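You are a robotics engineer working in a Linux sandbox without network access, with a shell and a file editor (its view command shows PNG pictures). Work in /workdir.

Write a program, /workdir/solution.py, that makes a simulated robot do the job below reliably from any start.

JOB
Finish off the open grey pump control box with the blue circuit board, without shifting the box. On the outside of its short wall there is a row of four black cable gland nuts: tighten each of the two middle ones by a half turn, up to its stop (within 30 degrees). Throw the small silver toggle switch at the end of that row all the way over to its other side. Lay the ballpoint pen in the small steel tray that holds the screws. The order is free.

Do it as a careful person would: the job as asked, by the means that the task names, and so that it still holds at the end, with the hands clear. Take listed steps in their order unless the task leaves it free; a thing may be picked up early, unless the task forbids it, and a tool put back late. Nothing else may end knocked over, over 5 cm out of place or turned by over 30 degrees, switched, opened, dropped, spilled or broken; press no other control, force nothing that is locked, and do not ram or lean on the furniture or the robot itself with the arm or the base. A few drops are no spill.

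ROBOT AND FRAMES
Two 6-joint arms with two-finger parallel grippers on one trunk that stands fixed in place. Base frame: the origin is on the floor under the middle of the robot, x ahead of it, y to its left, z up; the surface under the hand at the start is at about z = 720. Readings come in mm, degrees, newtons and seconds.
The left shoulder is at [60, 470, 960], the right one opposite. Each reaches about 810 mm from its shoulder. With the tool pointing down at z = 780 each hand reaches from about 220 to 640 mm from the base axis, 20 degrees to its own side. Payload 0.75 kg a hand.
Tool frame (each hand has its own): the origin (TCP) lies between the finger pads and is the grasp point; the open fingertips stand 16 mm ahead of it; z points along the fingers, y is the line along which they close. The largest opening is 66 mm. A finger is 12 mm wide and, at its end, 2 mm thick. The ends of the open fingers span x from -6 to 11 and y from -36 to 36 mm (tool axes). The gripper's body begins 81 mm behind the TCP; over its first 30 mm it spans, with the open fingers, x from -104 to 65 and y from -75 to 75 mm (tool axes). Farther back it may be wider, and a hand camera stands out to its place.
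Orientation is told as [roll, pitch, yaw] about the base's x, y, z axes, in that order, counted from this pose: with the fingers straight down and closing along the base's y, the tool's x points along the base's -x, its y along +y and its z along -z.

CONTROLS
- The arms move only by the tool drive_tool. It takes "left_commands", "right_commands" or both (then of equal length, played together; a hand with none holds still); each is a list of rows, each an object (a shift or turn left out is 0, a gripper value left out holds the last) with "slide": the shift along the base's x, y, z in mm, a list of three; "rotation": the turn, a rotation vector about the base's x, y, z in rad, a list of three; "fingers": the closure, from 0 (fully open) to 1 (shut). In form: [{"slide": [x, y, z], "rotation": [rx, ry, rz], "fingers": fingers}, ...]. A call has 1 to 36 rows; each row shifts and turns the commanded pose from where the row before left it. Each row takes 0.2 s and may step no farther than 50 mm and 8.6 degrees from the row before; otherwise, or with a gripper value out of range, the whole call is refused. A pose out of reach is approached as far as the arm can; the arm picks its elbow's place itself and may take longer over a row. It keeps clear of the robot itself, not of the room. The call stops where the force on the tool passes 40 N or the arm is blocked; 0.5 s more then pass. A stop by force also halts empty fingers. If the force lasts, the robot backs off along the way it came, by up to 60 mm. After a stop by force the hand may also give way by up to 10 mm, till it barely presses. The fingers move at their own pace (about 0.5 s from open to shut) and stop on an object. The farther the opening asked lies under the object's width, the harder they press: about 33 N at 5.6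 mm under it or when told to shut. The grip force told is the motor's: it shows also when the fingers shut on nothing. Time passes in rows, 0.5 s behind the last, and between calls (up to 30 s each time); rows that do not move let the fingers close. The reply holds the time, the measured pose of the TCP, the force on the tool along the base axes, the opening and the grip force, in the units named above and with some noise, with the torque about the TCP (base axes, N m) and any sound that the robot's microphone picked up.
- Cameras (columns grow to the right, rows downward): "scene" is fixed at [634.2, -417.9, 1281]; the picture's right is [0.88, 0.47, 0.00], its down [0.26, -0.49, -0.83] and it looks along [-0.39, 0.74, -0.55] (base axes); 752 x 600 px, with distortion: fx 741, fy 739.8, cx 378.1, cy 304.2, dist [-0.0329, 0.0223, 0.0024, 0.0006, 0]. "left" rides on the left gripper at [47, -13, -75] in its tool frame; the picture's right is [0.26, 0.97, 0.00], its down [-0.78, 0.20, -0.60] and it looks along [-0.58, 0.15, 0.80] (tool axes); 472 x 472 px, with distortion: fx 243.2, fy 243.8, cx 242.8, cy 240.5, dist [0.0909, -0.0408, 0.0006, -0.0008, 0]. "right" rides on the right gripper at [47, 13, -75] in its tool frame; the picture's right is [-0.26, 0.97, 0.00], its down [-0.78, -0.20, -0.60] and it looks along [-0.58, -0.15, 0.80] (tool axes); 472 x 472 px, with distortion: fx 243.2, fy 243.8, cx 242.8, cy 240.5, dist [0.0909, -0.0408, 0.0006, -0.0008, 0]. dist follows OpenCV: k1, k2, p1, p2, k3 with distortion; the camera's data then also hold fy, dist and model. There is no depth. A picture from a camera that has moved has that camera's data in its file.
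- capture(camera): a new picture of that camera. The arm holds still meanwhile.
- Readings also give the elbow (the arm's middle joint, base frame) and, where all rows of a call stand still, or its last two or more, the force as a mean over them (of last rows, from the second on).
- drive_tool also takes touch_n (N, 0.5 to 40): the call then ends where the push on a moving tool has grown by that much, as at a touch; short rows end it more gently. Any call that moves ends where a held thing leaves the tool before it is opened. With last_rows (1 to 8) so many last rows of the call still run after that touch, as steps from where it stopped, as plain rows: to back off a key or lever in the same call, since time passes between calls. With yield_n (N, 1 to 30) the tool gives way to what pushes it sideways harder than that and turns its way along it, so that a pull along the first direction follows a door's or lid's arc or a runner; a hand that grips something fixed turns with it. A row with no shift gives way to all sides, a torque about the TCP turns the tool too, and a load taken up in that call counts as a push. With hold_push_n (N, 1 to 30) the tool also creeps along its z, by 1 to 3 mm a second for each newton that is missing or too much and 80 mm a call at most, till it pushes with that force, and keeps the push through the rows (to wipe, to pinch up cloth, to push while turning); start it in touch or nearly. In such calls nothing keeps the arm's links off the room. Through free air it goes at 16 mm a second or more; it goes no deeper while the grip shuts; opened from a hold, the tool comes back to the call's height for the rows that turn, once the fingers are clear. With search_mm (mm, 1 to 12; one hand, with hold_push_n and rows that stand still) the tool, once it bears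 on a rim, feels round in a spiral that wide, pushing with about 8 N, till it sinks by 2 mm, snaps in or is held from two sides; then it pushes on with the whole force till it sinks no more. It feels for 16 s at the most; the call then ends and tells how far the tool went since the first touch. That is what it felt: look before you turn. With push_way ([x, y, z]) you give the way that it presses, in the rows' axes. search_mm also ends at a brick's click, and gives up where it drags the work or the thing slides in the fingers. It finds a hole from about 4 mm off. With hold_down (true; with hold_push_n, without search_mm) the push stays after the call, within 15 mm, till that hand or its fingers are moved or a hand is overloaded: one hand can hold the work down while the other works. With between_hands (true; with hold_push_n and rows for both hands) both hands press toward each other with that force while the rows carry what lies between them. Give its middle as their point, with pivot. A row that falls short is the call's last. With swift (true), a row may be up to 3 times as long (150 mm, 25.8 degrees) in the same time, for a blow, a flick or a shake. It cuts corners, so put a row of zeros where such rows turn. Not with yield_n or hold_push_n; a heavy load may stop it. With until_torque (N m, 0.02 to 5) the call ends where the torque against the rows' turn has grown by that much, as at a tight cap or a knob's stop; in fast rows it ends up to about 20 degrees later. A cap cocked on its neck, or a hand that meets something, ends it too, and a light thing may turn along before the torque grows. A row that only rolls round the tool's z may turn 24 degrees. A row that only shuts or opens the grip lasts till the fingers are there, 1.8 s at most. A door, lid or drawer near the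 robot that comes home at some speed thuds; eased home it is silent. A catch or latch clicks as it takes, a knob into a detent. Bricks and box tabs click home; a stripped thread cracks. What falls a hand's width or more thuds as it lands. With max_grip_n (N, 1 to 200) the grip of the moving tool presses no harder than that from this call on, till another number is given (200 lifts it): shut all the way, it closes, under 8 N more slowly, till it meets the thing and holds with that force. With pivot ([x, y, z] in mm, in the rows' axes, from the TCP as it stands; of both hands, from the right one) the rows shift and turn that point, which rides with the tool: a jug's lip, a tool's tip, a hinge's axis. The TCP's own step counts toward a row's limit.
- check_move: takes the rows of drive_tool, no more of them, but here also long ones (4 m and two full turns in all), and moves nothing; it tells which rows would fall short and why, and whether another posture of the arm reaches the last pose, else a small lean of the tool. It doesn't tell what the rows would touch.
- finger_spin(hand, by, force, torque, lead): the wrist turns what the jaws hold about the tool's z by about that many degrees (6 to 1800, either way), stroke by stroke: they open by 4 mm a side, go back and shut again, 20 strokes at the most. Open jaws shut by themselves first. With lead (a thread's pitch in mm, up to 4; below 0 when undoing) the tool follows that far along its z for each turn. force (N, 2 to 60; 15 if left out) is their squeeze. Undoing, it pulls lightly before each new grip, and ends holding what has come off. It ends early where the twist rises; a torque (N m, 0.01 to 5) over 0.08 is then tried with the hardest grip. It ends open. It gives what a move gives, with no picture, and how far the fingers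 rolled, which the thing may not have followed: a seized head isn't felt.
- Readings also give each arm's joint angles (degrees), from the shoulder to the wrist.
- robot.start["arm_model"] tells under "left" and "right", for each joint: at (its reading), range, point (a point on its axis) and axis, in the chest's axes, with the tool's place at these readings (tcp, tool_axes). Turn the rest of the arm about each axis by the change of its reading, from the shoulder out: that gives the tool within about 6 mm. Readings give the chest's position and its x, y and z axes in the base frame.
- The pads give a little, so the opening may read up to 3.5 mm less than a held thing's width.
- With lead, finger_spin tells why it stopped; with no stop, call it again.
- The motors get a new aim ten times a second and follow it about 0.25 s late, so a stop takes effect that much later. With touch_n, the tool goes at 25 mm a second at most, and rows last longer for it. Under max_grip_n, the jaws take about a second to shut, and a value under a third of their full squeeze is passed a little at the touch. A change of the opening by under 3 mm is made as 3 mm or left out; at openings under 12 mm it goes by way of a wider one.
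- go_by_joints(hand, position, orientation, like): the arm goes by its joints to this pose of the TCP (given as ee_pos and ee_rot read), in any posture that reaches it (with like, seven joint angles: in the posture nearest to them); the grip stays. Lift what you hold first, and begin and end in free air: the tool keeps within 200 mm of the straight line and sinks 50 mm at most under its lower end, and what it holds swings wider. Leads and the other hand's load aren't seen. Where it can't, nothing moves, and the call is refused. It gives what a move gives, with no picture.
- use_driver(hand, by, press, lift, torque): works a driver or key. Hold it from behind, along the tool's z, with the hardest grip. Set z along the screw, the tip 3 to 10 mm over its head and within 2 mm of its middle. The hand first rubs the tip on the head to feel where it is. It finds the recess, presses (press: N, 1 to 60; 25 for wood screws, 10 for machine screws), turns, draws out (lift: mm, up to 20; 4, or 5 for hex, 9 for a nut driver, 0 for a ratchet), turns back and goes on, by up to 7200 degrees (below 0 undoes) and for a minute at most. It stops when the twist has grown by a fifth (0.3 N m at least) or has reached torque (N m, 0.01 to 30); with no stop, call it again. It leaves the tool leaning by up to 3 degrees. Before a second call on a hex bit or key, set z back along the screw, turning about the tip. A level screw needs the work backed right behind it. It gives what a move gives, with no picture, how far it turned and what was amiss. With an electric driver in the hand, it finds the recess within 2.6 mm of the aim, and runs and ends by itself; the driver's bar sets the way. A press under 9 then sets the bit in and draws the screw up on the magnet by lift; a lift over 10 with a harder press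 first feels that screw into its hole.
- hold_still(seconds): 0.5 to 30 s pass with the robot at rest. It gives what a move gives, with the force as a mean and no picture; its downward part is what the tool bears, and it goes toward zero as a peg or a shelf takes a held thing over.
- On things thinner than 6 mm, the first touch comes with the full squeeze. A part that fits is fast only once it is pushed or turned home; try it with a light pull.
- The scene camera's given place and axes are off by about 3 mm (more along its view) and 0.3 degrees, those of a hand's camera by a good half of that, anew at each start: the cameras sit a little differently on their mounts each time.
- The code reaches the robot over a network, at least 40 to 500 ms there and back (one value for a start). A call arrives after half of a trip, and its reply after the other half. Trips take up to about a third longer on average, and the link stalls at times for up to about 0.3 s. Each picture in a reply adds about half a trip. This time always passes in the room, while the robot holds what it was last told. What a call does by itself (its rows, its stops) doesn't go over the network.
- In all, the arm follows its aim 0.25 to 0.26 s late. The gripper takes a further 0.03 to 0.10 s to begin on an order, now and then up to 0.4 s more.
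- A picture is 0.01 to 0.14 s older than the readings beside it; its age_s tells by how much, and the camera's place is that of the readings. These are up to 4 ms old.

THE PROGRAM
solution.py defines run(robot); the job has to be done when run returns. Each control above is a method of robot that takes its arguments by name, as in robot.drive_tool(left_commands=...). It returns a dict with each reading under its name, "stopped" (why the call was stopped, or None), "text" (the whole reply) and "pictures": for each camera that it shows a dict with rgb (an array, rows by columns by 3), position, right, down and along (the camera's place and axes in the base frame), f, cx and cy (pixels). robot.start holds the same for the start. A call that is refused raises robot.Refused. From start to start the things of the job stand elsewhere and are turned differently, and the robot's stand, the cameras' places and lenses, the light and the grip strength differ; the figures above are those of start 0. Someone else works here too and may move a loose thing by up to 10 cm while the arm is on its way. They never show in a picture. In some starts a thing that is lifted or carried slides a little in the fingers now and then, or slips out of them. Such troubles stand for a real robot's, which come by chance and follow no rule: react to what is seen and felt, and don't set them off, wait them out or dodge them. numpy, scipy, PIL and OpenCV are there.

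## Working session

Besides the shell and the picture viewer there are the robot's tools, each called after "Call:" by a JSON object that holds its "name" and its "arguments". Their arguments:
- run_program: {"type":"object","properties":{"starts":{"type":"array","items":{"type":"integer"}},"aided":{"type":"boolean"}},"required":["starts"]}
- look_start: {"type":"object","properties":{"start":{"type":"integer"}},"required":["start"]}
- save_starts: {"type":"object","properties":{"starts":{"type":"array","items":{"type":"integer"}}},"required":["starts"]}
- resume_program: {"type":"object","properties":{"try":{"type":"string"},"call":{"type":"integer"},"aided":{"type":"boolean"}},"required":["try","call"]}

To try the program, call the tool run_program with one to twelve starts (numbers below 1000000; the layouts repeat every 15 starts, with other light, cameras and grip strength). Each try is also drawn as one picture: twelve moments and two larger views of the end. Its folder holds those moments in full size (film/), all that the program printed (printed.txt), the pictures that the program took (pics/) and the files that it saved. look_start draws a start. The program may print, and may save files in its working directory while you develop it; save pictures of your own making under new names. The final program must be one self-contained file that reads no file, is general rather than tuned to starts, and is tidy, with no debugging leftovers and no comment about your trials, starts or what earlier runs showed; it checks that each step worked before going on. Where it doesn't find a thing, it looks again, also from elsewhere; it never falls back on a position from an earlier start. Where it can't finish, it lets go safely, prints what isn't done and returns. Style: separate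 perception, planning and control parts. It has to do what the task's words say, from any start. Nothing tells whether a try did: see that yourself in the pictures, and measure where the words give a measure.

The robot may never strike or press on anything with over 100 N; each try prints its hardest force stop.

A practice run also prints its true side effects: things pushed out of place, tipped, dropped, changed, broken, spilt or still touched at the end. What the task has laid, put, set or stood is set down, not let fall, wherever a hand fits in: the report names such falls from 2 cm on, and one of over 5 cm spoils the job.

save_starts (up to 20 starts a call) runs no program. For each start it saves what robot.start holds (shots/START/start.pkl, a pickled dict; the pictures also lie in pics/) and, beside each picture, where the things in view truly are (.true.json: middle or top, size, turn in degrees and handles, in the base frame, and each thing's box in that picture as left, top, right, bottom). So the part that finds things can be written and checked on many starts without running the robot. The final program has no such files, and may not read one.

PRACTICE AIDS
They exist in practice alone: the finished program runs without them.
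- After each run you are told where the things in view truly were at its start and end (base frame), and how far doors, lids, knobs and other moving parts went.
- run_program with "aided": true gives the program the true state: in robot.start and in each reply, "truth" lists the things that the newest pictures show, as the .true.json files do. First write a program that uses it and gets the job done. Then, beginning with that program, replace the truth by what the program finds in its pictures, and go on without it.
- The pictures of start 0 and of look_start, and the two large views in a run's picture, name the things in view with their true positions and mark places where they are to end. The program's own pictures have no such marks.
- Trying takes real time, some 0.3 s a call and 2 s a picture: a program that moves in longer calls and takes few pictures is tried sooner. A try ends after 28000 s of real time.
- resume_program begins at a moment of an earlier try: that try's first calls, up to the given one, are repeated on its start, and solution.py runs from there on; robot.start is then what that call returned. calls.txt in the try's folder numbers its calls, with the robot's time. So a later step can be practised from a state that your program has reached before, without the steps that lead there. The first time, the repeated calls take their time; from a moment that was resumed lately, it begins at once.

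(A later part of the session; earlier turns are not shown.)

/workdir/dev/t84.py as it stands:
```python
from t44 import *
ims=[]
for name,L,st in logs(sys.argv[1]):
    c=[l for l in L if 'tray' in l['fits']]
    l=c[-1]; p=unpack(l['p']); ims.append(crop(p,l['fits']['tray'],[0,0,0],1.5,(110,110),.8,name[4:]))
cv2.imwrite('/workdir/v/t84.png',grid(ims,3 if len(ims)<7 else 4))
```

Call:
{"name": "run_program", "arguments": {"starts": [303,304,305,306,308,313,324,335,346,357,371,389]}}

```text
start 303: the program ran to its end; ended at 433 s after 181 calls; force stops 0; side effects: none; picture: runs/032_start303/film.png
truly, at the start (base frame, mm): ballpoint pen middle [269.0, -158.0, 724.0], turned -24.0 degrees; screw tray middle [264.0, 174.0, 728.0], turned -150.0 degrees; pump gland nut middle [542.0, 57.0, 767.0], turned to 0.0 degrees (shut 0.0, open 180.0); solar gland nut middle [552.0, 92.0, 767.0], turned to 0.0 degrees (shut 0.0, open 180.0); mode switch middle [556.0, 135.0, 784.0], turned to -25.0 degrees (shut -25.0, open 25.0); black array lead middle [467.0, 332.0, 723.0]; minus array plug middle [501.0, -30.0, 729.0], turned 171.0 degrees; sensor gland nut middle [539.0, 26.0, 767.0], turned to 0.0 degrees (shut 0.0, open 180.0); knurled cover screw middle [266.0, 163.0, 728.0], turned -102.0 degrees; knurled cover screw middle [255.0, 183.0, 728.0], turned -102.0 degrees; knurled cover screw middle [277.0, 143.0, 728.0], turned -102.0 degrees; knurled cover screw middle [243.0, 203.0, 728.0], turned -102.0 degrees; battery gland nut middle [559.0, 116.0, 767.0], turned to 0.0 degrees (shut 0.0, open 180.0); W fork lug middle [498.0, 405.0, 724.0], turned -33.0 degrees; plus array plug middle [468.0, -271.0, 729.0], turned 0.0 degrees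; V fork lug middle [530.0, 405.0, 724.0], turned -27.0 degrees
truly, at the end (base frame, mm): ballpoint pen middle [287.0, 170.0, 735.0], turned -73.0 degrees; screw tray middle [264.0, 174.0, 728.0], turned -150.0 degrees; pump gland nut middle [542.0, 58.0, 767.0], turned to 180.0 degrees (shut 0.0, open 180.0); solar gland nut middle [552.0, 93.0, 767.0], turned to 180.0 degrees (shut 0.0, open 180.0); mode switch middle [556.0, 136.0, 772.0], turned to 25.0 degrees (shut -25.0, open 25.0); black array lead middle [467.0, 332.0, 723.0]; W fork lug middle [498.0, 405.0, 724.0], turned -33.0 degrees; plus array plug middle [468.0, -271.0, 729.0], turned 0.0 degrees; red array lead middle [490.0, -543.0, 723.0]; V fork lug middle [530.0, 405.0, 724.0], turned -27.0 degrees; P+ fork lug middle [525.0, -405.0, 724.0], turned 114.0 degrees; knurled cover screw middle [243.0, 204.0, 728.0], turned -102.0 degrees; knurled cover screw middle [255.0, 184.0, 728.0], turned -102.0 degrees; U fork lug middle [562.0, 405.0, 724.0], turned -22.0 degrees; knurled cover screw middle [266.0, 164.0, 728.0], turned -102.0 degrees; knurled cover screw middle [277.0, 144.0, 728.0], turned -102.0 degrees
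truly, parts that move: pump gland nut turns from 0 (shut) to 180 (open) degrees: 0 at the start, 0 to 180 on the way, 180 at the end; solar gland nut turns from 0 (shut) to 180 (open) degrees: 0 at the start, 0 to 180 on the way, 180 at the end; mode switch turns from -25 (shut) to 25 (open) degrees: -25 at the start, -25 to 25 on the way, 25 at the end; sensor gland nut turns from 0 (shut) to 180 (open) degrees: 0 at the start, 0 to 0 on the way, 0 at the end; battery gland nut turns from 0 (shut) to 180 (open) degrees: 0 at the start, 0 to 0 on the way, 0 at the end; B+ terminal screw turns from 0 (shut) to 360 (open) degrees: 0 at the start, 0 to 0 on the way, 0 at the end; B- terminal screw turns from 0 (shut) to 360 (open) degrees: 0 at the start, 0 to 0 on the way, 0 at the end; W terminal screw turns from 0 (shut) to 360 (open) degrees: 0 at the start, 0 to 0 on the way, 0 at the end

start 304: the program ran to its end; ended at 362 s after 168 calls; force stops 0; side effects: none; picture: runs/032_start304/film.png
truly, at the start (base frame, mm): ballpoint pen middle [564.0, -188.0, 724.0], turned 41.0 degrees; screw tray middle [319.0, 46.0, 728.0], turned -167.0 degrees; pump gland nut middle [590.0, 176.0, 767.0], turned to 0.0 degrees (shut 0.0, open 180.0); solar gland nut middle [572.0, 208.0, 767.0], turned to 0.0 degrees (shut 0.0, open 180.0); mode switch middle [545.0, 241.0, 784.0], turned to -25.0 degrees (shut -25.0, open 25.0); knurled cover screw middle [323.0, 13.0, 728.0], turned -119.0 degrees; knurled cover screw middle [318.0, 35.0, 728.0], turned -119.0 degrees; battery gland nut middle [561.0, 230.0, 767.0], turned to 0.0 degrees (shut 0.0, open 180.0); knurled cover screw middle [313.0, 58.0, 728.0], turned -119.0 degrees; black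 array lead middle [342.0, 318.0, 723.0]; U fork lug middle [359.0, 436.0, 724.0], turned 23.0 degrees; knurled cover screw middle [308.0, 80.0, 728.0], turned -119.0 degrees; V fork lug middle [336.0, 414.0, 724.0], turned 18.0 degrees; W fork lug middle [313.0, 391.0, 724.0], turned 12.0 degrees; sensor gland nut middle [610.0, 152.0, 767.0], turned to 0.0 degrees (shut 0.0, open 180.0); brown pump wire middle [341.0, 571.0, 723.0]
truly, at the end (base frame, mm): ballpoint pen middle [327.0, 68.0, 736.0], turned 119.0 degrees; screw tray middle [319.0, 46.0, 728.0], turned -167.0 degrees; pump gland nut middle [589.0, 178.0, 767.0], turned to 180.0 degrees (shut 0.0, open 180.0); solar gland nut middle [572.0, 209.0, 767.0], turned to 180.0 degrees (shut 0.0, open 180.0); mode switch middle [545.0, 242.0, 772.0], turned to 25.0 degrees (shut -25.0, open 25.0); W fork lug middle [313.0, 391.0, 724.0], turned 12.0 degrees; V fork lug middle [336.0, 414.0, 724.0], turned 18.0 degrees; U fork lug middle [359.0, 436.0, 724.0], turned 23.0 degrees; black array lead middle [342.0, 318.0, 723.0]; blue pump wire middle [324.0, 574.0, 723.0]; yellow pump wire middle [306.0, 576.0, 723.0]; brown pump wire middle [341.0, 571.0, 723.0]; battery gland nut middle [560.0, 231.0, 767.0], turned to 0.0 degrees (shut 0.0, open 180.0)
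truly, parts that move: pump gland nut turns from 0 (shut) to 180 (open) degrees: 0 at the start, 0 to 180 on the way, 180 at the end; solar gland nut turns from 0 (shut) to 180 (open) degrees: 0 at the start, 0 to 180 on the way, 180 at the end; mode switch turns from -25 (shut) to 25 (open) degrees: -25 at the start, -25 to 25 on the way, 25 at the end; battery gland nut turns from 0 (shut) to 180 (open) degrees: 0 at the start, 0 to 0 on the way, 0 at the end; sensor gland nut turns from 0 (shut) to 180 (open) degrees: 0 at the start, 0 to 0 on the way, 0 at the end; COM1 terminal screw turns from 0 (shut) to 360 (open) degrees: 0 at the start, 0 to 0 on the way, 0 at the end; COM2 terminal screw turns from 0 (shut) to 360 (open) degrees: 0 at the start, 0 to 0 on the way, -0 at the end; WELL terminal screw turns from 0 (shut) to 360 (open) degrees: 0 at the start, 0 to 0 on the way, 0 at the end

start 305: the program ran to its end; ended at 454 s after 183 calls; force stops 0; side effects: none; picture: runs/032_start305/film.png
truly, at the start (base frame, mm): ballpoint pen middle [378.0, -176.0, 724.0], turned 139.0 degrees; screw tray middle [382.0, -39.0, 728.0], turned -20.0 degrees; pump gland nut middle [592.0, 7.0, 767.0], turned to 0.0 degrees (shut 0.0, open 180.0); solar gland nut middle [602.0, 42.0, 767.0], turned to 0.0 degrees (shut 0.0, open 180.0); mode switch middle [606.0, 85.0, 784.0], turned to -25.0 degrees (shut -25.0, open 25.0); knurled cover screw middle [373.0, -74.0, 728.0], turned 28.0 degrees; knurled cover screw middle [381.0, -52.0, 728.0], turned 28.0 degrees; knurled cover screw middle [389.0, -31.0, 728.0], turned 28.0 degrees; knurled cover screw middle [397.0, -9.0, 728.0], turned 28.0 degrees; black array lead middle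 [517.0, 282.0, 723.0]; battery gland nut middle [609.0, 66.0, 767.0], turned to 0.0 degrees (shut 0.0, open 180.0); W fork lug middle [548.0, 355.0, 724.0], turned -33.0 degrees; minus array plug middle [551.0, -80.0, 729.0], turned 171.0 degrees; sensor gland nut middle [589.0, -24.0, 767.0], turned to 0.0 degrees (shut 0.0, open 180.0); V fork lug middle [580.0, 355.0, 724.0], turned -27.0 degrees; U fork lug middle [612.0, 355.0, 724.0], turned -22.0 degrees
truly, at the end (base frame, mm): ballpoint pen middle [365.0, -53.0, 736.0], turned -96.0 degrees; screw tray middle [382.0, -39.0, 728.0], turned -20.0 degrees; pump gland nut middle [592.0, 8.0, 767.0], turned to 180.0 degrees (shut 0.0, open 180.0); solar gland nut middle [602.0, 42.0, 767.0], turned to 180.0 degrees (shut 0.0, open 180.0); mode switch middle [606.0, 85.0, 772.0], turned to 25.0 degrees (shut -25.0, open 25.0); plus array plug middle [518.0, -321.0, 729.0], turned 0.0 degrees; W fork lug middle [548.0, 355.0, 724.0], turned -33.0 degrees; black array lead middle [517.0, 282.0, 723.0]; P+ fork lug middle [575.0, -455.0, 724.0], turned 114.0 degrees; V fork lug middle [580.0, 355.0, 724.0], turned -27.0 degrees; red array lead middle [540.0, -593.0, 723.0]; P- fork lug middle [513.0, 625.0, 724.0], turned -5.0 degrees
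truly, parts that move: pump gland nut turns from 0 (shut) to 180 (open) degrees: 0 at the start, 0 to 180 on the way, 180 at the end; solar gland nut turns from 0 (shut) to 180 (open) degrees: 0 at the start, 0 to 180 on the way, 180 at the end; mode switch turns from -25 (shut) to 25 (open) degrees: -25 at the start, -25 to 25 on the way, 25 at the end; battery gland nut turns from 0 (shut) to 180 (open) degrees: 0 at the start, 0 to 0 on the way, 0 at the end; sensor gland nut turns from 0 (shut) to 180 (open) degrees: 0 at the start, 0 to 0 on the way, 0 at the end; speed knob turns from 0 (shut) to 270 (open) degrees: 0 at the start, 0 to 0 on the way, 0 at the end; timer knob turns from 0 (shut) to 270 (open) degrees: 0 at the start, 0 to 0 on the way, 0 at the end; W terminal screw turns from 0 (shut) to 360 (open) degrees: 0 at the start, 0 to 0 on the way, 0 at the end

start 306: the program ran to its end; ended at 404 s after 188 calls; force stops 0; side effects: none; picture: runs/032_start306/film.png
truly, at the start (base frame, mm): ballpoint pen middle [223.0, -68.0, 724.0], turned 53.0 degrees; screw tray middle [345.0, 100.0, 728.0], turned -178.0 degrees; pump gland nut middle [530.0, -166.0, 767.0], turned to 0.0 degrees (shut 0.0, open 180.0); solar gland nut middle [561.0, -148.0, 767.0], turned to 0.0 degrees (shut 0.0, open 180.0); mode switch middle [595.0, -121.0, 784.0], turned to -25.0 degrees (shut -25.0, open 25.0); knurled cover screw middle [343.0, 67.0, 728.0], turned -130.0 degrees; knurled cover screw middle [342.0, 90.0, 728.0], turned -130.0 degrees; knurled cover screw middle [341.0, 113.0, 728.0], turned -130.0 degrees; knurled cover screw middle [340.0, 136.0, 728.0], turned -130.0 degrees; sensor gland nut middle [506.0, -186.0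, 767.0], turned to 0.0 degrees (shut 0.0, open 180.0); minus array plug middle [440.0, -199.0, 729.0], turned 127.0 degrees; TANK terminal screw middle [542.0, -247.0, 766.0], turned to 0.0 degrees (shut 0.0, open 360.0); plus array plug middle [246.0, -346.0, 729.0], turned -45.0 degrees; COM2 terminal screw middle [550.0, -242.0, 766.0], turned to 0.0 degrees (shut 0.0, open 360.0); speed knob middle [552.0, -285.0, 773.0], turned to 0.0 degrees (shut 0.0, open 270.0); COM1 terminal screw middle [558.0, -236.0, 766.0], turned to 0.0 degrees (shut 0.0, open 360.0)
truly, at the end (base frame, mm): ballpoint pen middle [358.0, 119.0, 735.0], turned 108.0 degrees; screw tray middle [345.0, 101.0, 728.0], turned -178.0 degrees; pump gland nut middle [530.0, -167.0, 767.0], turned to 180.0 degrees (shut 0.0, open 180.0); solar gland nut middle [562.0, -149.0, 767.0], turned to 180.0 degrees (shut 0.0, open 180.0); mode switch middle [595.0, -121.0, 772.0], turned to 25.0 degrees (shut -25.0, open 25.0); plus array plug middle [246.0, -346.0, 729.0], turned -45.0 degrees; fuse carrier middle [335.0, -653.0, 799.0], turned -135.0 degrees; P+ fork lug middle [191.0, -481.0, 724.0], turned 69.0 degrees; terminal screwdriver middle [219.0, -554.0, 732.0], turned -43.0 degrees; isolator switch middle [238.0, -702.0, 794.0], turned to 0.0 degrees (shut 0.0, open 90.0); control box cover middle [504.0, -464.0, 731.0], turned -145.0 degrees; speed knob middle [553.0, -286.0, 773.0], turned to 0.0 degrees (shut 0.0, open 270.0); timer knob middle [571.0, -313.0, 773.0], turned to 0.0 degrees (shut 0.0, open 270.0); minus array plug middle [440.0, -199.0, 729.0], turned 127.0 degrees; TANK terminal screw middle [543.0, -248.0, 766.0], turned to 0.0 degrees (shut 0.0, open 360.0); red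 array lead middle [68.0, -553.0, 723.0]
truly, parts that move: pump gland nut turns from 0 (shut) to 180 (open) degrees: 0 at the start, 0 to 180 on the way, 180 at the end; solar gland nut turns from 0 (shut) to 180 (open) degrees: 0 at the start, 0 to 180 on the way, 180 at the end; mode switch turns from -25 (shut) to 25 (open) degrees: -25 at the start, -25 to 25 on the way, 25 at the end; sensor gland nut turns from 0 (shut) to 180 (open) degrees: 0 at the start, 0 to 0 on the way, 0 at the end; TANK terminal screw turns from 0 (shut) to 360 (open) degrees: 0 at the start, 0 to 0 on the way, 0 at the end; COM2 terminal screw turns from 0 (shut) to 360 (open) degrees: 0 at the start, 0 to 0 on the way, 0 at the end; speed knob turns from 0 (shut) to 270 (open) degrees: 0 at the start, 0 to 0 on the way, 0 at the end; COM1 terminal screw turns from 0 (shut) to 360 (open) degrees: 0 at the start, 0 to 0 on the way, 0 at the end

start 308: the program ran to its end; ended at 418 s after 196 calls; force stops 0; side effects: none; picture: runs/032_start308/film.png
truly, at the start (base frame, mm): ballpoint pen middle [282.0, 59.0, 724.0], turned -16.0 degrees; screw tray middle [506.0, 45.0, 728.0], turned 121.0 degrees; pump gland nut middle [530.0, -166.0, 767.0], turned to 0.0 degrees (shut 0.0, open 180.0); solar gland nut middle [561.0, -148.0, 767.0], turned to 0.0 degrees (shut 0.0, open 180.0); mode switch middle [595.0, -121.0, 784.0], turned to -25.0 degrees (shut -25.0, open 25.0); sensor gland nut middle [506.0, -186.0, 767.0], turned to 0.0 degrees (shut 0.0, open 180.0); minus array plug middle [440.0, -199.0, 729.0], turned 127.0 degrees; TANK terminal screw middle [542.0, -247.0, 766.0], turned to 0.0 degrees (shut 0.0, open 360.0); COM2 terminal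 screw middle [550.0, -242.0, 766.0], turned to 0.0 degrees (shut 0.0, open 360.0); COM1 terminal screw middle [558.0, -236.0, 766.0], turned to 0.0 degrees (shut 0.0, open 360.0); WELL terminal screw middle [566.0, -231.0, 766.0], turned to 0.0 degrees (shut 0.0, open 360.0); knurled cover screw middle [476.0, 31.0, 728.0], turned 169.0 degrees; battery gland nut middle [583.0, -136.0, 767.0], turned to 0.0 degrees (shut 0.0, open 180.0); speed knob middle [552.0, -285.0, 773.0], turned to 0.0 degrees (shut 0.0, open 270.0); W terminal screw middle [579.0, -222.0, 766.0], turned to 0.0 degrees (shut 0.0, open 360.0); knurled cover screw middle [496.0, 43.0, 728.0], turned 169.0 degrees
truly, at the end (base frame, mm): ballpoint pen middle [497.0, 21.0, 736.0], turned -161.0 degrees; screw tray middle [506.0, 45.0, 728.0], turned 121.0 degrees; pump gland nut middle [530.0, -168.0, 767.0], turned to 180.0 degrees (shut 0.0, open 180.0); solar gland nut middle [561.0, -150.0, 767.0], turned to 180.0 degrees (shut 0.0, open 180.0); mode switch middle [594.0, -122.0, 772.0], turned to 25.0 degrees (shut -25.0, open 25.0); plus array plug middle [246.0, -346.0, 729.0], turned -45.0 degrees; fuse carrier middle [335.0, -653.0, 799.0], turned -135.0 degrees; P+ fork lug middle [191.0, -481.0, 724.0], turned 69.0 degrees; terminal screwdriver middle [219.0, -554.0, 732.0], turned -43.0 degrees; isolator switch middle [238.0, -702.0, 794.0], turned to 0.0 degrees (shut 0.0, open 90.0); control box cover middle [504.0, -464.0, 731.0], turned -145.0 degrees; speed knob middle [553.0, -287.0, 773.0], turned to 0.0 degrees (shut 0.0, open 270.0); timer knob middle [571.0, -314.0, 773.0], turned to 0.0 degrees (shut 0.0, open 270.0); minus array plug middle [440.0, -199.0, 729.0],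 turned 127.0 degrees; TANK terminal screw middle [542.0, -249.0, 766.0], turned to 0.0 degrees (shut 0.0, open 360.0); red array lead middle [68.0, -553.0, 723.0]
truly, parts that move: pump gland nut turns from 0 (shut) to 180 (open) degrees: 0 at the start, 0 to 180 on the way, 180 at the end; solar gland nut turns from 0 (shut) to 180 (open) degrees: 0 at the start, 0 to 180 on the way, 180 at the end; mode switch turns from -25 (shut) to 25 (open) degrees: -25 at the start, -25 to 25 on the way, 25 at the end; sensor gland nut turns from 0 (shut) to 180 (open) degrees: 0 at the start, 0 to 0 on the way, 0 at the end; TANK terminal screw turns from 0 (shut) to 360 (open) degrees: 0 at the start, 0 to 0 on the way, 0 at the end; COM2 terminal screw turns from 0 (shut) to 360 (open) degrees: 0 at the start, 0 to 0 on the way, 0 at the end; COM1 terminal screw turns from 0 (shut) to 360 (open) degrees: 0 at the start, 0 to 0 on the way, 0 at the end; WELL terminal screw turns from 0 (shut) to 360 (open) degrees: 0 at the start, 0 to 0 on the way, 0 at the end

start 313: the program ran to its end; ended at 462 s after 178 calls; force stops 0; side effects: none; picture: runs/032_start313/film.png
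truly, at the start (base frame, mm): ballpoint pen middle [227.0, -241.0, 724.0], turned -59.0 degrees; screw tray middle [361.0, 92.0, 728.0], turned 126.0 degrees; pump gland nut middle [542.0, -93.0, 767.0], turned to 0.0 degrees (shut 0.0, open 180.0); solar gland nut middle [552.0, -58.0, 767.0], turned to 0.0 degrees (shut 0.0, open 180.0); mode switch middle [556.0, -15.0, 784.0], turned to -25.0 degrees (shut -25.0, open 25.0); knurled cover screw middle [351.0, 89.0, 728.0], turned 175.0 degrees; knurled cover screw middle [369.0, 102.0, 728.0], turned 175.0 degrees; knurled cover screw middle [332.0, 75.0, 728.0], turned 175.0 degrees; knurled cover screw middle [388.0, 116.0, 728.0], turned 175.0 degrees; black array lead middle [467.0, 182.0, 723.0]; sensor gland nut middle [539.0, -124.0, 767.0], turned to 0.0 degrees (shut 0.0, open 180.0); battery gland nut middle [559.0, -34.0, 767.0], turned to 0.0 degrees (shut 0.0, open 180.0); W fork lug middle [498.0, 255.0, 724.0], turned -33.0 degrees; minus array plug middle [501.0, -180.0, 729.0], turned 171.0 degrees; V fork lug middle [530.0, 255.0, 724.0], turned -27.0 degrees; plus array plug middle [468.0, -421.0, 729.0], turned 0.0 degrees
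truly, at the end (base frame, mm): ballpoint pen middle [387.0, 99.0, 736.0], turned -131.0 degrees; screw tray middle [361.0, 92.0, 728.0], turned 126.0 degrees; pump gland nut middle [542.0, -92.0, 767.0], turned to 180.0 degrees (shut 0.0, open 180.0); solar gland nut middle [552.0, -58.0, 767.0], turned to 180.0 degrees (shut 0.0, open 180.0); mode switch middle [556.0, -15.0, 772.0], turned to 25.0 degrees (shut -25.0, open 25.0); plus array plug middle [468.0, -421.0, 729.0], turned 0.0 degrees; W fork lug middle [498.0, 255.0, 724.0], turned -33.0 degrees; V fork lug middle [530.0, 255.0, 724.0], turned -27.0 degrees; black array lead middle [467.0, 182.0, 723.0]; knurled cover screw middle [388.0, 116.0, 728.0], turned 175.0 degrees; minus array plug middle [501.0, -180.0, 729.0], turned 171.0 degrees; U fork lug middle [562.0, 255.0, 724.0], turned -22.0 degrees
truly, parts that move: pump gland nut turns from 0 (shut) to 180 (open) degrees: 0 at the start, 0 to 180 on the way, 180 at the end; solar gland nut turns from 0 (shut) to 180 (open) degrees: 0 at the start, 0 to 180 on the way, 180 at the end; mode switch turns from -25 (shut) to 25 (open) degrees: -25 at the start, -25 to 25 on the way, 25 at the end; sensor gland nut turns from 0 (shut) to 180 (open) degrees: 0 at the start, 0 to 0 on the way, 0 at the end; battery gland nut turns from 0 (shut) to 180 (open) degrees: 0 at the start, 0 to 0 on the way, 0 at the end; speed knob turns from 0 (shut) to 270 (open) degrees: 0 at the start, 0 to 0 on the way, 0 at the end; timer knob turns from 0 (shut) to 270 (open) degrees: 0 at the start, 0 to 0 on the way, 0 at the end; COM1 terminal screw turns from 0 (shut) to 360 (open) degrees: 0 at the start, 0 to 0 on the way, 0 at the end

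start 324: the program ran to its end; ended at 441 s after 181 calls; force stops 0; side effects: none; picture: runs/032_start324/film.png
truly, at the start (base frame, mm): ballpoint pen middle [284.0, -172.0, 724.0], turned -23.0 degrees; screw tray middle [275.0, 100.0, 728.0], turned -78.0 degrees; pump gland nut middle [492.0, -43.0, 767.0], turned to 0.0 degrees (shut 0.0, open 180.0); solar gland nut middle [502.0, -8.0, 767.0], turned to 0.0 degrees (shut 0.0, open 180.0); mode switch middle [506.0, 35.0, 784.0], turned to -25.0 degrees (shut -25.0, open 25.0); black array lead middle [417.0, 232.0, 723.0]; knurled cover screw middle [308.0, 103.0, 728.0], turned -30.0 degrees; knurled cover screw middle [286.0, 99.0, 728.0], turned -30.0 degrees; knurled cover screw middle [263.0, 94.0, 728.0], turned -30.0 degrees; W fork lug middle [448.0, 305.0, 724.0], turned -33.0 degrees; V fork lug middle [480.0, 305.0, 724.0], turned -27.0 degrees; knurled cover screw middle [241.0, 89.0, 728.0], turned -30.0 degrees; battery gland nut middle [509.0, 16.0, 767.0], turned to 0.0 degrees (shut 0.0, open 180.0); U fork lug middle [512.0, 305.0, 724.0], turned -22.0 degrees; B+ terminal screw middle [581.0, 14.0, 766.0], turned to 0.0 degrees (shut 0.0, open 360.0); B- terminal screw middle [579.0, 4.0, 766.0], turned to 0.0 degrees (shut 0.0, open 360.0)
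truly, at the end (base frame, mm): ballpoint pen middle [293.0, 120.0, 736.0], turned -2.0 degrees; screw tray middle [275.0, 100.0, 728.0], turned -78.0 degrees; pump gland nut middle [492.0, -42.0, 767.0], turned to 180.0 degrees (shut 0.0, open 180.0); solar gland nut middle [502.0, -8.0, 767.0], turned to 180.0 degrees (shut 0.0, open 180.0); mode switch middle [506.0, 35.0, 772.0], turned to 25.0 degrees (shut -25.0, open 25.0); plus array plug middle [418.0, -371.0, 729.0], turned 0.0 degrees; W fork lug middle [448.0, 305.0, 724.0], turned -33.0 degrees; P+ fork lug middle [475.0, -505.0, 724.0], turned 114.0 degrees; black array lead middle [417.0, 232.0, 723.0]; red array lead middle [440.0, -643.0, 723.0]; yellow pump wire middle [574.0, 441.0, 723.0]; terminal screwdriver middle [546.0, -537.0, 732.0], turned 2.0 degrees
truly, parts that move: pump gland nut turns from 0 (shut) to 180 (open) degrees: 0 at the start, 0 to 180 on the way, 180 at the end; solar gland nut turns from 0 (shut) to 180 (open) degrees: 0 at the start, 0 to 180 on the way, 180 at the end; mode switch turns from -25 (shut) to 25 (open) degrees: -25 at the start, -25 to 25 on the way, 25 at the end; battery gland nut turns from 0 (shut) to 180 (open) degrees: 0 at the start, 0 to 0 on the way, 0 at the end; B+ terminal screw turns from 0 (shut) to 360 (open) degrees: 0 at the start, 0 to 0 on the way, 0 at the end; B- terminal screw turns from 0 (shut) to 360 (open) degrees: 0 at the start, 0 to 0 on the way, 0 at the end; sensor gland nut turns from 0 (shut) to 180 (open) degrees: 0 at the start, 0 to 0 on the way, 0 at the end; W terminal screw turns from 0 (shut) to 360 (open) degrees: 0 at the start, 0 to 0 on the way, 0 at the end

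start 335: the program ran to its end; ended at 491 s after 182 calls; force stops 0; side effects: none; picture: runs/032_start335/film.png
truly, at the start (base frame, mm): ballpoint pen middle [378.0, -176.0, 724.0], turned 139.0 degrees; screw tray middle [382.0, -39.0, 728.0], turned -20.0 degrees; pump gland nut middle [592.0, 7.0, 767.0], turned to 0.0 degrees (shut 0.0, open 180.0); solar gland nut middle [602.0, 42.0, 767.0], turned to 0.0 degrees (shut 0.0, open 180.0); mode switch middle [606.0, 85.0, 784.0], turned to -25.0 degrees (shut -25.0, open 25.0); knurled cover screw middle [373.0, -74.0, 728.0], turned 28.0 degrees; knurled cover screw middle [381.0, -52.0, 728.0], turned 28.0 degrees; knurled cover screw middle [389.0, -31.0, 728.0], turned 28.0 degrees; knurled cover screw middle [397.0, -9.0, 728.0], turned 28.0 degrees; plus array plug middle [518.0, -321.0, 729.0], turned 0.0 degrees; minus array plug middle [551.0, -80.0, 729.0], turned 171.0 degrees; sensor gland nut middle [589.0, -24.0, 767.0], turned to 0.0 degrees (shut 0.0, open 180.0); TANK terminal screw middle [658.0, -41.0, 766.0], turned to 0.0 degrees (shut 0.0, open 360.0); black array lead middle [517.0, 282.0, 723.0]; COM2 terminal screw middle [660.0, -32.0, 766.0], turned to 0.0 degrees (shut 0.0, open 360.0); COM1 terminal screw middle [662.0, -23.0, 766.0], turned to 0.0 degrees (shut 0.0, open 360.0)
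truly, at the end (base frame, mm): ballpoint pen middle [365.0, -53.0, 736.0], turned -96.0 degrees; screw tray middle [382.0, -39.0, 728.0], turned -20.0 degrees; pump gland nut middle [592.0, 7.0, 767.0], turned to 180.0 degrees (shut 0.0, open 180.0); solar gland nut middle [602.0, 42.0, 767.0], turned to 180.0 degrees (shut 0.0, open 180.0); mode switch middle [606.0, 85.0, 772.0], turned to 25.0 degrees (shut -25.0, open 25.0); plus array plug middle [518.0, -321.0, 729.0], turned 0.0 degrees; W fork lug middle [548.0, 355.0, 724.0], turned -33.0 degrees; black array lead middle [517.0, 282.0, 723.0]; P+ fork lug middle [575.0, -455.0, 724.0], turned 114.0 degrees; V fork lug middle [580.0, 355.0, 724.0], turned -27.0 degrees; red array lead middle [540.0, -593.0, 723.0]
truly, parts that move: pump gland nut turns from 0 (shut) to 180 (open) degrees: 0 at the start, 0 to 180 on the way, 180 at the end; solar gland nut turns from 0 (shut) to 180 (open) degrees: 0 at the start, 0 to 180 on the way, 180 at the end; mode switch turns from -25 (shut) to 25 (open) degrees: -25 at the start, -25 to 25 on the way, 25 at the end; sensor gland nut turns from 0 (shut) to 180 (open) degrees: 0 at the start, 0 to 0 on the way, 0 at the end; TANK terminal screw turns from 0 (shut) to 360 (open) degrees: 0 at the start, 0 to 0 on the way, 0 at the end; COM2 terminal screw turns from 0 (shut) to 360 (open) degrees: 0 at the start, 0 to 0 on the way, 0 at the end; COM1 terminal screw turns from 0 (shut) to 360 (open) degrees: 0 at the start, 0 to 0 on the way, 0 at the end; battery gland nut turns from 0 (shut) to 180 (open) degrees: 0 at the start, 0 to 0 on the way, 0 at the end

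start 346: the program ran to its end; ended at 449 s after 183 calls; force stops 0; side effects: none; picture: runs/032_start346/film.png
truly, at the start (base frame, mm): ballpoint pen middle [379.0, -136.0, 724.0], turned 147.0 degrees; screw tray middle [338.0, 103.0, 728.0], turned 121.0 degrees; pump gland nut middle [542.0, 8.0, 767.0], turned to 0.0 degrees (shut 0.0, open 180.0); solar gland nut middle [552.0, 42.0, 767.0], turned to 0.0 degrees (shut 0.0, open 180.0); mode switch middle [556.0, 85.0, 784.0], turned to -25.0 degrees (shut -25.0, open 25.0); black array lead middle [467.0, 282.0, 723.0]; knurled cover screw middle [367.0, 124.0, 728.0], turned 169.0 degrees; knurled cover screw middle [347.0, 113.0, 728.0], turned 169.0 degrees; knurled cover screw middle [327.0, 101.0, 728.0], turned 169.0 degrees; W fork lug middle [498.0, 355.0, 724.0], turned -33.0 degrees; knurled cover screw middle [308.0, 89.0, 728.0], turned 169.0 degrees; V fork lug middle [530.0, 355.0, 724.0], turned -27.0 degrees; battery gland nut middle [559.0, 66.0, 767.0], turned to 0.0 degrees (shut 0.0, open 180.0); U fork lug middle [562.0, 355.0, 724.0], turned -22.0 degrees; minus array plug middle [501.0, -80.0, 729.0], turned 171.0 degrees; sensor gland nut middle [539.0, -24.0, 767.0], turned to 0.0 degrees (shut 0.0, open 180.0)
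truly, at the end (base frame, mm): ballpoint pen middle [359.0, 103.0, 735.0], turned 45.0 degrees; screw tray middle [338.0, 103.0, 728.0], turned 121.0 degrees; pump gland nut middle [542.0, 7.0, 767.0], turned to 180.0 degrees (shut 0.0, open 180.0); solar gland nut middle [552.0, 42.0, 767.0], turned to 180.0 degrees (shut 0.0, open 180.0); mode switch middle [556.0, 85.0, 772.0], turned to 25.0 degrees (shut -25.0, open 25.0); plus array plug middle [469.0, -321.0, 729.0], turned 0.0 degrees; black array lead middle [467.0, 282.0, 723.0]; P+ fork lug middle [525.0, -455.0, 724.0], turned 114.0 degrees; red array lead middle [490.0, -593.0, 723.0]; knurled cover screw middle [367.0, 124.0, 728.0], turned 169.0 degrees; knurled cover screw middle [347.0, 113.0, 728.0], turned 169.0 degrees; knurled cover screw middle [327.0, 101.0, 728.0], turned 169.0 degrees
truly, parts that move: pump gland nut turns from 0 (shut) to 180 (open) degrees: 0 at the start, 0 to 180 on the way, 180 at the end; solar gland nut turns from 0 (shut) to 180 (open) degrees: 0 at the start, 0 to 180 on the way, 180 at the end; mode switch turns from -25 (shut) to 25 (open) degrees: -25 at the start, -25 to 25 on the way, 25 at the end; battery gland nut turns from 0 (shut) to 180 (open) degrees: 0 at the start, 0 to 0 on the way, 0 at the end; sensor gland nut turns from 0 (shut) to 180 (open) degrees: 0 at the start, 0 to 0 on the way, 0 at the end; speed knob turns from 0 (shut) to 270 (open) degrees: 0 at the start, 0 to 0 on the way, 0 at the end; timer knob turns from 0 (shut) to 270 (open) degrees: 0 at the start, 0 to 0 on the way, 0 at the end; W terminal screw turns from 0 (shut) to 360 (open) degrees: 0 at the start, 0 to 0 on the way, 0 at the end

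start 357: the program ran to its end; ended at 452 s after 190 calls; force stops 0; side effects: none; picture: runs/032_start357/film.png
truly, at the start (base frame, mm): ballpoint pen middle [356.0, -64.0, 724.0], turned 74.0 degrees; screw tray middle [350.0, 91.0, 728.0], turned 61.0 degrees; pump gland nut middle [592.0, 58.0, 767.0], turned to 0.0 degrees (shut 0.0, open 180.0); solar gland nut middle [602.0, 92.0, 767.0], turned to 0.0 degrees (shut 0.0, open 180.0); mode switch middle [606.0, 135.0, 784.0], turned to -25.0 degrees (shut -25.0, open 25.0); knurled cover screw middle [383.0, 77.0, 728.0], turned 109.0 degrees; knurled cover screw middle [363.0, 88.0, 728.0], turned 109.0 degrees; knurled cover screw middle [323.0, 110.0, 728.0], turned 109.0 degrees; knurled cover screw middle [343.0, 99.0, 728.0], turned 109.0 degrees; plus array plug middle [519.0, -271.0, 729.0], turned 0.0 degrees; minus array plug middle [551.0, -30.0, 729.0], turned 171.0 degrees; sensor gland nut middle [589.0, 26.0, 767.0], turned to 0.0 degrees (shut 0.0, open 180.0); COM2 terminal screw middle [660.0, 18.0, 766.0], turned to 0.0 degrees (shut 0.0, open 360.0); COM1 terminal screw middle [662.0, 27.0, 766.0], turned to 0.0 degrees (shut 0.0, open 360.0); battery gland nut middle [609.0, 116.0, 767.0], turned to 0.0 degrees (shut 0.0, open 180.0); WELL terminal screw middle [664.0, 37.0, 766.0], turned to 0.0 degrees (shut 0.0, open 360.0)
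truly, at the end (base frame, mm): ballpoint pen middle [364.0, 73.0, 736.0], turned -14.0 degrees; screw tray middle [350.0, 91.0, 728.0], turned 61.0 degrees; pump gland nut middle [595.0, 60.0, 767.0], turned to 180.0 degrees (shut 0.0, open 180.0); solar gland nut middle [605.0, 94.0, 767.0], turned to 180.0 degrees (shut 0.0, open 180.0); mode switch middle [609.0, 137.0, 772.0], turned to 25.0 degrees (shut -25.0, open 25.0); black array lead middle [517.0, 332.0, 723.0]; W fork lug middle [548.0, 405.0, 724.0], turned -33.0 degrees; plus array plug middle [519.0, -271.0, 729.0], turned 0.0 degrees; red array lead middle [540.0, -543.0, 723.0]; V fork lug middle [580.0, 405.0, 724.0], turned -27.0 degrees; P+ fork lug middle [575.0, -405.0, 724.0], turned 114.0 degrees; knurled cover screw middle [323.0, 110.0, 728.0], turned 109.0 degrees; U fork lug middle [612.0, 405.0, 724.0], turned -22.0 degrees
truly, parts that move: pump gland nut turns from 0 (shut) to 180 (open) degrees: 0 at the start, 0 to 180 on the way, 180 at the end; solar gland nut turns from 0 (shut) to 180 (open) degrees: 0 at the start, 0 to 180 on the way, 180 at the end; mode switch turns from -25 (shut) to 25 (open) degrees: -25 at the start, -25 to 25 on the way, 25 at the end; sensor gland nut turns from 0 (shut) to 180 (open) degrees: 0 at the start, 0 to 0 on the way, 0 at the end; COM2 terminal screw turns from 0 (shut) to 360 (open) degrees: 0 at the start, 0 to 0 on the way, 0 at the end; COM1 terminal screw turns from 0 (shut) to 360 (open) degrees: 0 at the start, 0 to 0 on the way, 0 at the end; battery gland nut turns from 0 (shut) to 180 (open) degrees: 0 at the start, 0 to 0 on the way, 0 at the end; WELL terminal screw turns from 0 (shut) to 360 (open) degrees: 0 at the start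, 0 to 0 on the way, 0 at the end

start 371: the program ran to its end; ended at 537 s after 203 calls; force stops 0; side effects: none; picture: runs/032_start371/film.png
truly, at the start (base frame, mm): ballpoint pen middle [284.0, -137.0, 724.0], turned -65.0 degrees; screw tray middle [247.0, 62.0, 728.0], turned 113.0 degrees; pump gland nut middle [542.0, 7.0, 767.0], turned to 0.0 degrees (shut 0.0, open 180.0); solar gland nut middle [552.0, 42.0, 767.0], turned to 0.0 degrees (shut 0.0, open 180.0); mode switch middle [556.0, 85.0, 784.0], turned to -25.0 degrees (shut -25.0, open 25.0); minus array plug middle [501.0, -80.0, 729.0], turned 171.0 degrees; sensor gland nut middle [539.0, -24.0, 767.0], turned to 0.0 degrees (shut 0.0, open 180.0); plus array plug middle [468.0, -321.0, 729.0], turned 0.0 degrees; speed knob middle [642.0, -61.0, 773.0], turned to 0.0 degrees (shut 0.0, open 270.0); knurled cover screw middle [279.0, 79.0, 728.0], turned 161.0 degrees; knurled cover screw middle [257.0, 70.0, 728.0], turned 161.0 degrees; battery gland nut middle [559.0, 66.0, 767.0], turned to 0.0 degrees (shut 0.0, open 180.0); knurled cover screw middle [236.0, 61.0, 728.0], turned 161.0 degrees; knurled cover screw middle [215.0, 52.0, 728.0], turned 161.0 degrees; timer knob middle [674.0, -68.0, 773.0], turned to 0.0 degrees (shut 0.0, open 270.0); black array lead middle [467.0, 282.0, 723.0]
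truly, at the end (base frame, mm): ballpoint pen middle [269.0, 61.0, 736.0], turned 37.0 degrees; screw tray middle [247.0, 62.0, 728.0], turned 113.0 degrees; pump gland nut middle [542.0, 8.0, 767.0], turned to 180.0 degrees (shut 0.0, open 180.0); solar gland nut middle [552.0, 43.0, 767.0], turned to 180.0 degrees (shut 0.0, open 180.0); mode switch middle [556.0, 85.0, 772.0], turned to 25.0 degrees (shut -25.0, open 25.0); plus array plug middle [468.0, -321.0, 729.0], turned 0.0 degrees; black array lead middle [467.0, 282.0, 723.0]; P+ fork lug middle [525.0, -455.0, 724.0], turned 114.0 degrees; red array lead middle [490.0, -593.0, 723.0]; terminal screwdriver middle [596.0, -487.0, 732.0], turned 2.0 degrees
truly, parts that move: pump gland nut turns from 0 (shut) to 180 (open) degrees: 0 at the start, 0 to 180 on the way, 180 at the end; solar gland nut turns from 0 (shut) to 180 (open) degrees: 0 at the start, 0 to 180 on the way, 180 at the end; mode switch turns from -25 (shut) to 25 (open) degrees: -25 at the start, -25 to 25 on the way, 25 at the end; sensor gland nut turns from 0 (shut) to 180 (open) degrees: 0 at the start, 0 to 0 on the way, 0 at the end; speed knob turns from 0 (shut) to 270 (open) degrees: 0 at the start, 0 to 0 on the way, 0 at the end; battery gland nut turns from 0 (shut) to 180 (open) degrees: 0 at the start, 0 to 0 on the way, 0 at the end; timer knob turns from 0 (shut) to 270 (open) degrees: 0 at the start, 0 to 0 on the way, 0 at the end; WELL terminal screw turns from 0 (shut) to 360 (open) degrees: 0 at the start, 0 to 0 on the way, 0 at the end

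start 389: the program ran to its end; ended at 452 s after 184 calls; force stops 0; side effects: none; picture: runs/032_start389/film.png
truly, at the start (base frame, mm): ballpoint pen middle [252.0, -107.0, 724.0], turned -17.0 degrees; screw tray middle [252.0, 58.0, 728.0], turned -16.0 degrees; pump gland nut middle [542.0, 7.0, 767.0], turned to 0.0 degrees (shut 0.0, open 180.0); solar gland nut middle [552.0, 42.0, 767.0], turned to 0.0 degrees (shut 0.0, open 180.0); mode switch middle [556.0, 85.0, 784.0], turned to -25.0 degrees (shut -25.0, open 25.0); black array lead middle [467.0, 282.0, 723.0]; knurled cover screw middle [265.0, 89.0, 728.0], turned 32.0 degrees; knurled cover screw middle [258.0, 67.0, 728.0], turned 32.0 degrees; knurled cover screw middle [246.0, 23.0, 728.0], turned 32.0 degrees; W fork lug middle [498.0, 355.0, 724.0], turned -33.0 degrees; sensor gland nut middle [539.0, -24.0, 767.0], turned to 0.0 degrees (shut 0.0, open 180.0); knurled cover screw middle [252.0, 45.0, 728.0], turned 32.0 degrees; minus array plug middle [501.0, -80.0, 729.0], turned 171.0 degrees; battery gland nut middle [559.0, 66.0, 767.0], turned to 0.0 degrees (shut 0.0, open 180.0); V fork lug middle [530.0, 355.0, 724.0], turned -27.0 degrees; U fork lug middle [562.0, 355.0, 724.0], turned -22.0 degrees
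truly, at the end (base frame, mm): ballpoint pen middle [233.0, 44.0, 736.0], turned -95.0 degrees; screw tray middle [252.0, 58.0, 728.0], turned -16.0 degrees; pump gland nut middle [543.0, 11.0, 767.0], turned to 180.0 degrees (shut 0.0, open 180.0); solar gland nut middle [553.0, 45.0, 767.0], turned to 180.0 degrees (shut 0.0, open 180.0); mode switch middle [557.0, 88.0, 772.0], turned to 25.0 degrees (shut -25.0, open 25.0); plus array plug middle [468.0, -321.0, 729.0], turned 0.0 degrees; W fork lug middle [498.0, 355.0, 724.0], turned -33.0 degrees; black array lead middle [467.0, 282.0, 723.0]; V fork lug middle [530.0, 355.0, 724.0], turned -27.0 degrees; P+ fork lug middle [525.0, -455.0, 724.0], turned 114.0 degrees; P- fork lug middle [463.0, 625.0, 724.0], turned -5.0 degrees; red array lead middle [490.0, -593.0, 723.0]; U fork lug middle [562.0, 355.0, 724.0], turned -22.0 degrees
truly, parts that move: pump gland nut turns from 0 (shut) to 180 (open) degrees: 0 at the start, 0 to 180 on the way, 180 at the end; solar gland nut turns from 0 (shut) to 180 (open) degrees: 0 at the start, 0 to 180 on the way, 180 at the end; mode switch turns from -25 (shut) to 25 (open) degrees: -25 at the start, -25 to 25 on the way, 25 at the end; sensor gland nut turns from 0 (shut) to 180 (open) degrees: 0 at the start, 0 to 0 on the way, 0 at the end; battery gland nut turns from 0 (shut) to 180 (open) degrees: 0 at the start, 0 to 0 on the way, 0 at the end; speed knob turns from 0 (shut) to 270 (open) degrees: 0 at the start, 0 to 0 on the way, 0 at the end; timer knob turns from 0 (shut) to 270 (open) degrees: 0 at the start, 0 to 0 on the way, 0 at the end; COM1 terminal screw turns from 0 (shut) to 360 (open) degrees: 0 at the start, 0 to 0 on the way, 0 at the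 end
```

```bash
cd /workdir; grep -c FAIL runs/032_*/out.txt | grep -v ':0'; cat runs/032_*/printed.txt; grep -h FAIL runs/032_*/out.txt | sort | uniq -c; grep -h '^cpu' runs/032_*/out.txt | tr '\n' ' '; cd dev; cat t63.py; python3 t84.py '032*'
```

```text
cpu 41 cpu 38 cpu 60 cpu 41 cpu 45 cpu 42 cpu 42 cpu 60 cpu 53 cpu 49 cpu 48 cpu 45 from t44 import *
np.set_printoptions(precision=0)
def P(t): return shift(t['centre'])@turn(Z_AXIS*t['yaw'])
for name,L,st in logs(sys.argv[1]):
    ks=[i for i,l in enumerate(L) if '_lay' in l['tag'] and 'tray' in l['fits']]
    if not ks: continue
    k=ks[-1]; l=L[k]; T=l['truth']; rel=lambda T:(inverse(P(T['screw tray']))@P(T['ballpoint pen']))[:3,3]-[0,0,8]
    Mi=inverse(l['mounts'][l['p']['name']]); tool=l['fits']['tray']@Mi
    j=max(i for i in range(k) if '_pick' in L[i]['tag'] and 'pen' in L[i]['fits']); cam=L[j]['fits']['pen']
    print(name[1:],l['p']['name'][0],'tips',apply(tool,TIPS),'pen',rel(T),'final',rel(L[-1]['truth']),'cam/tray',l['fits']['tray'][:3,3],'cam/pen',cam[:3,3])
```

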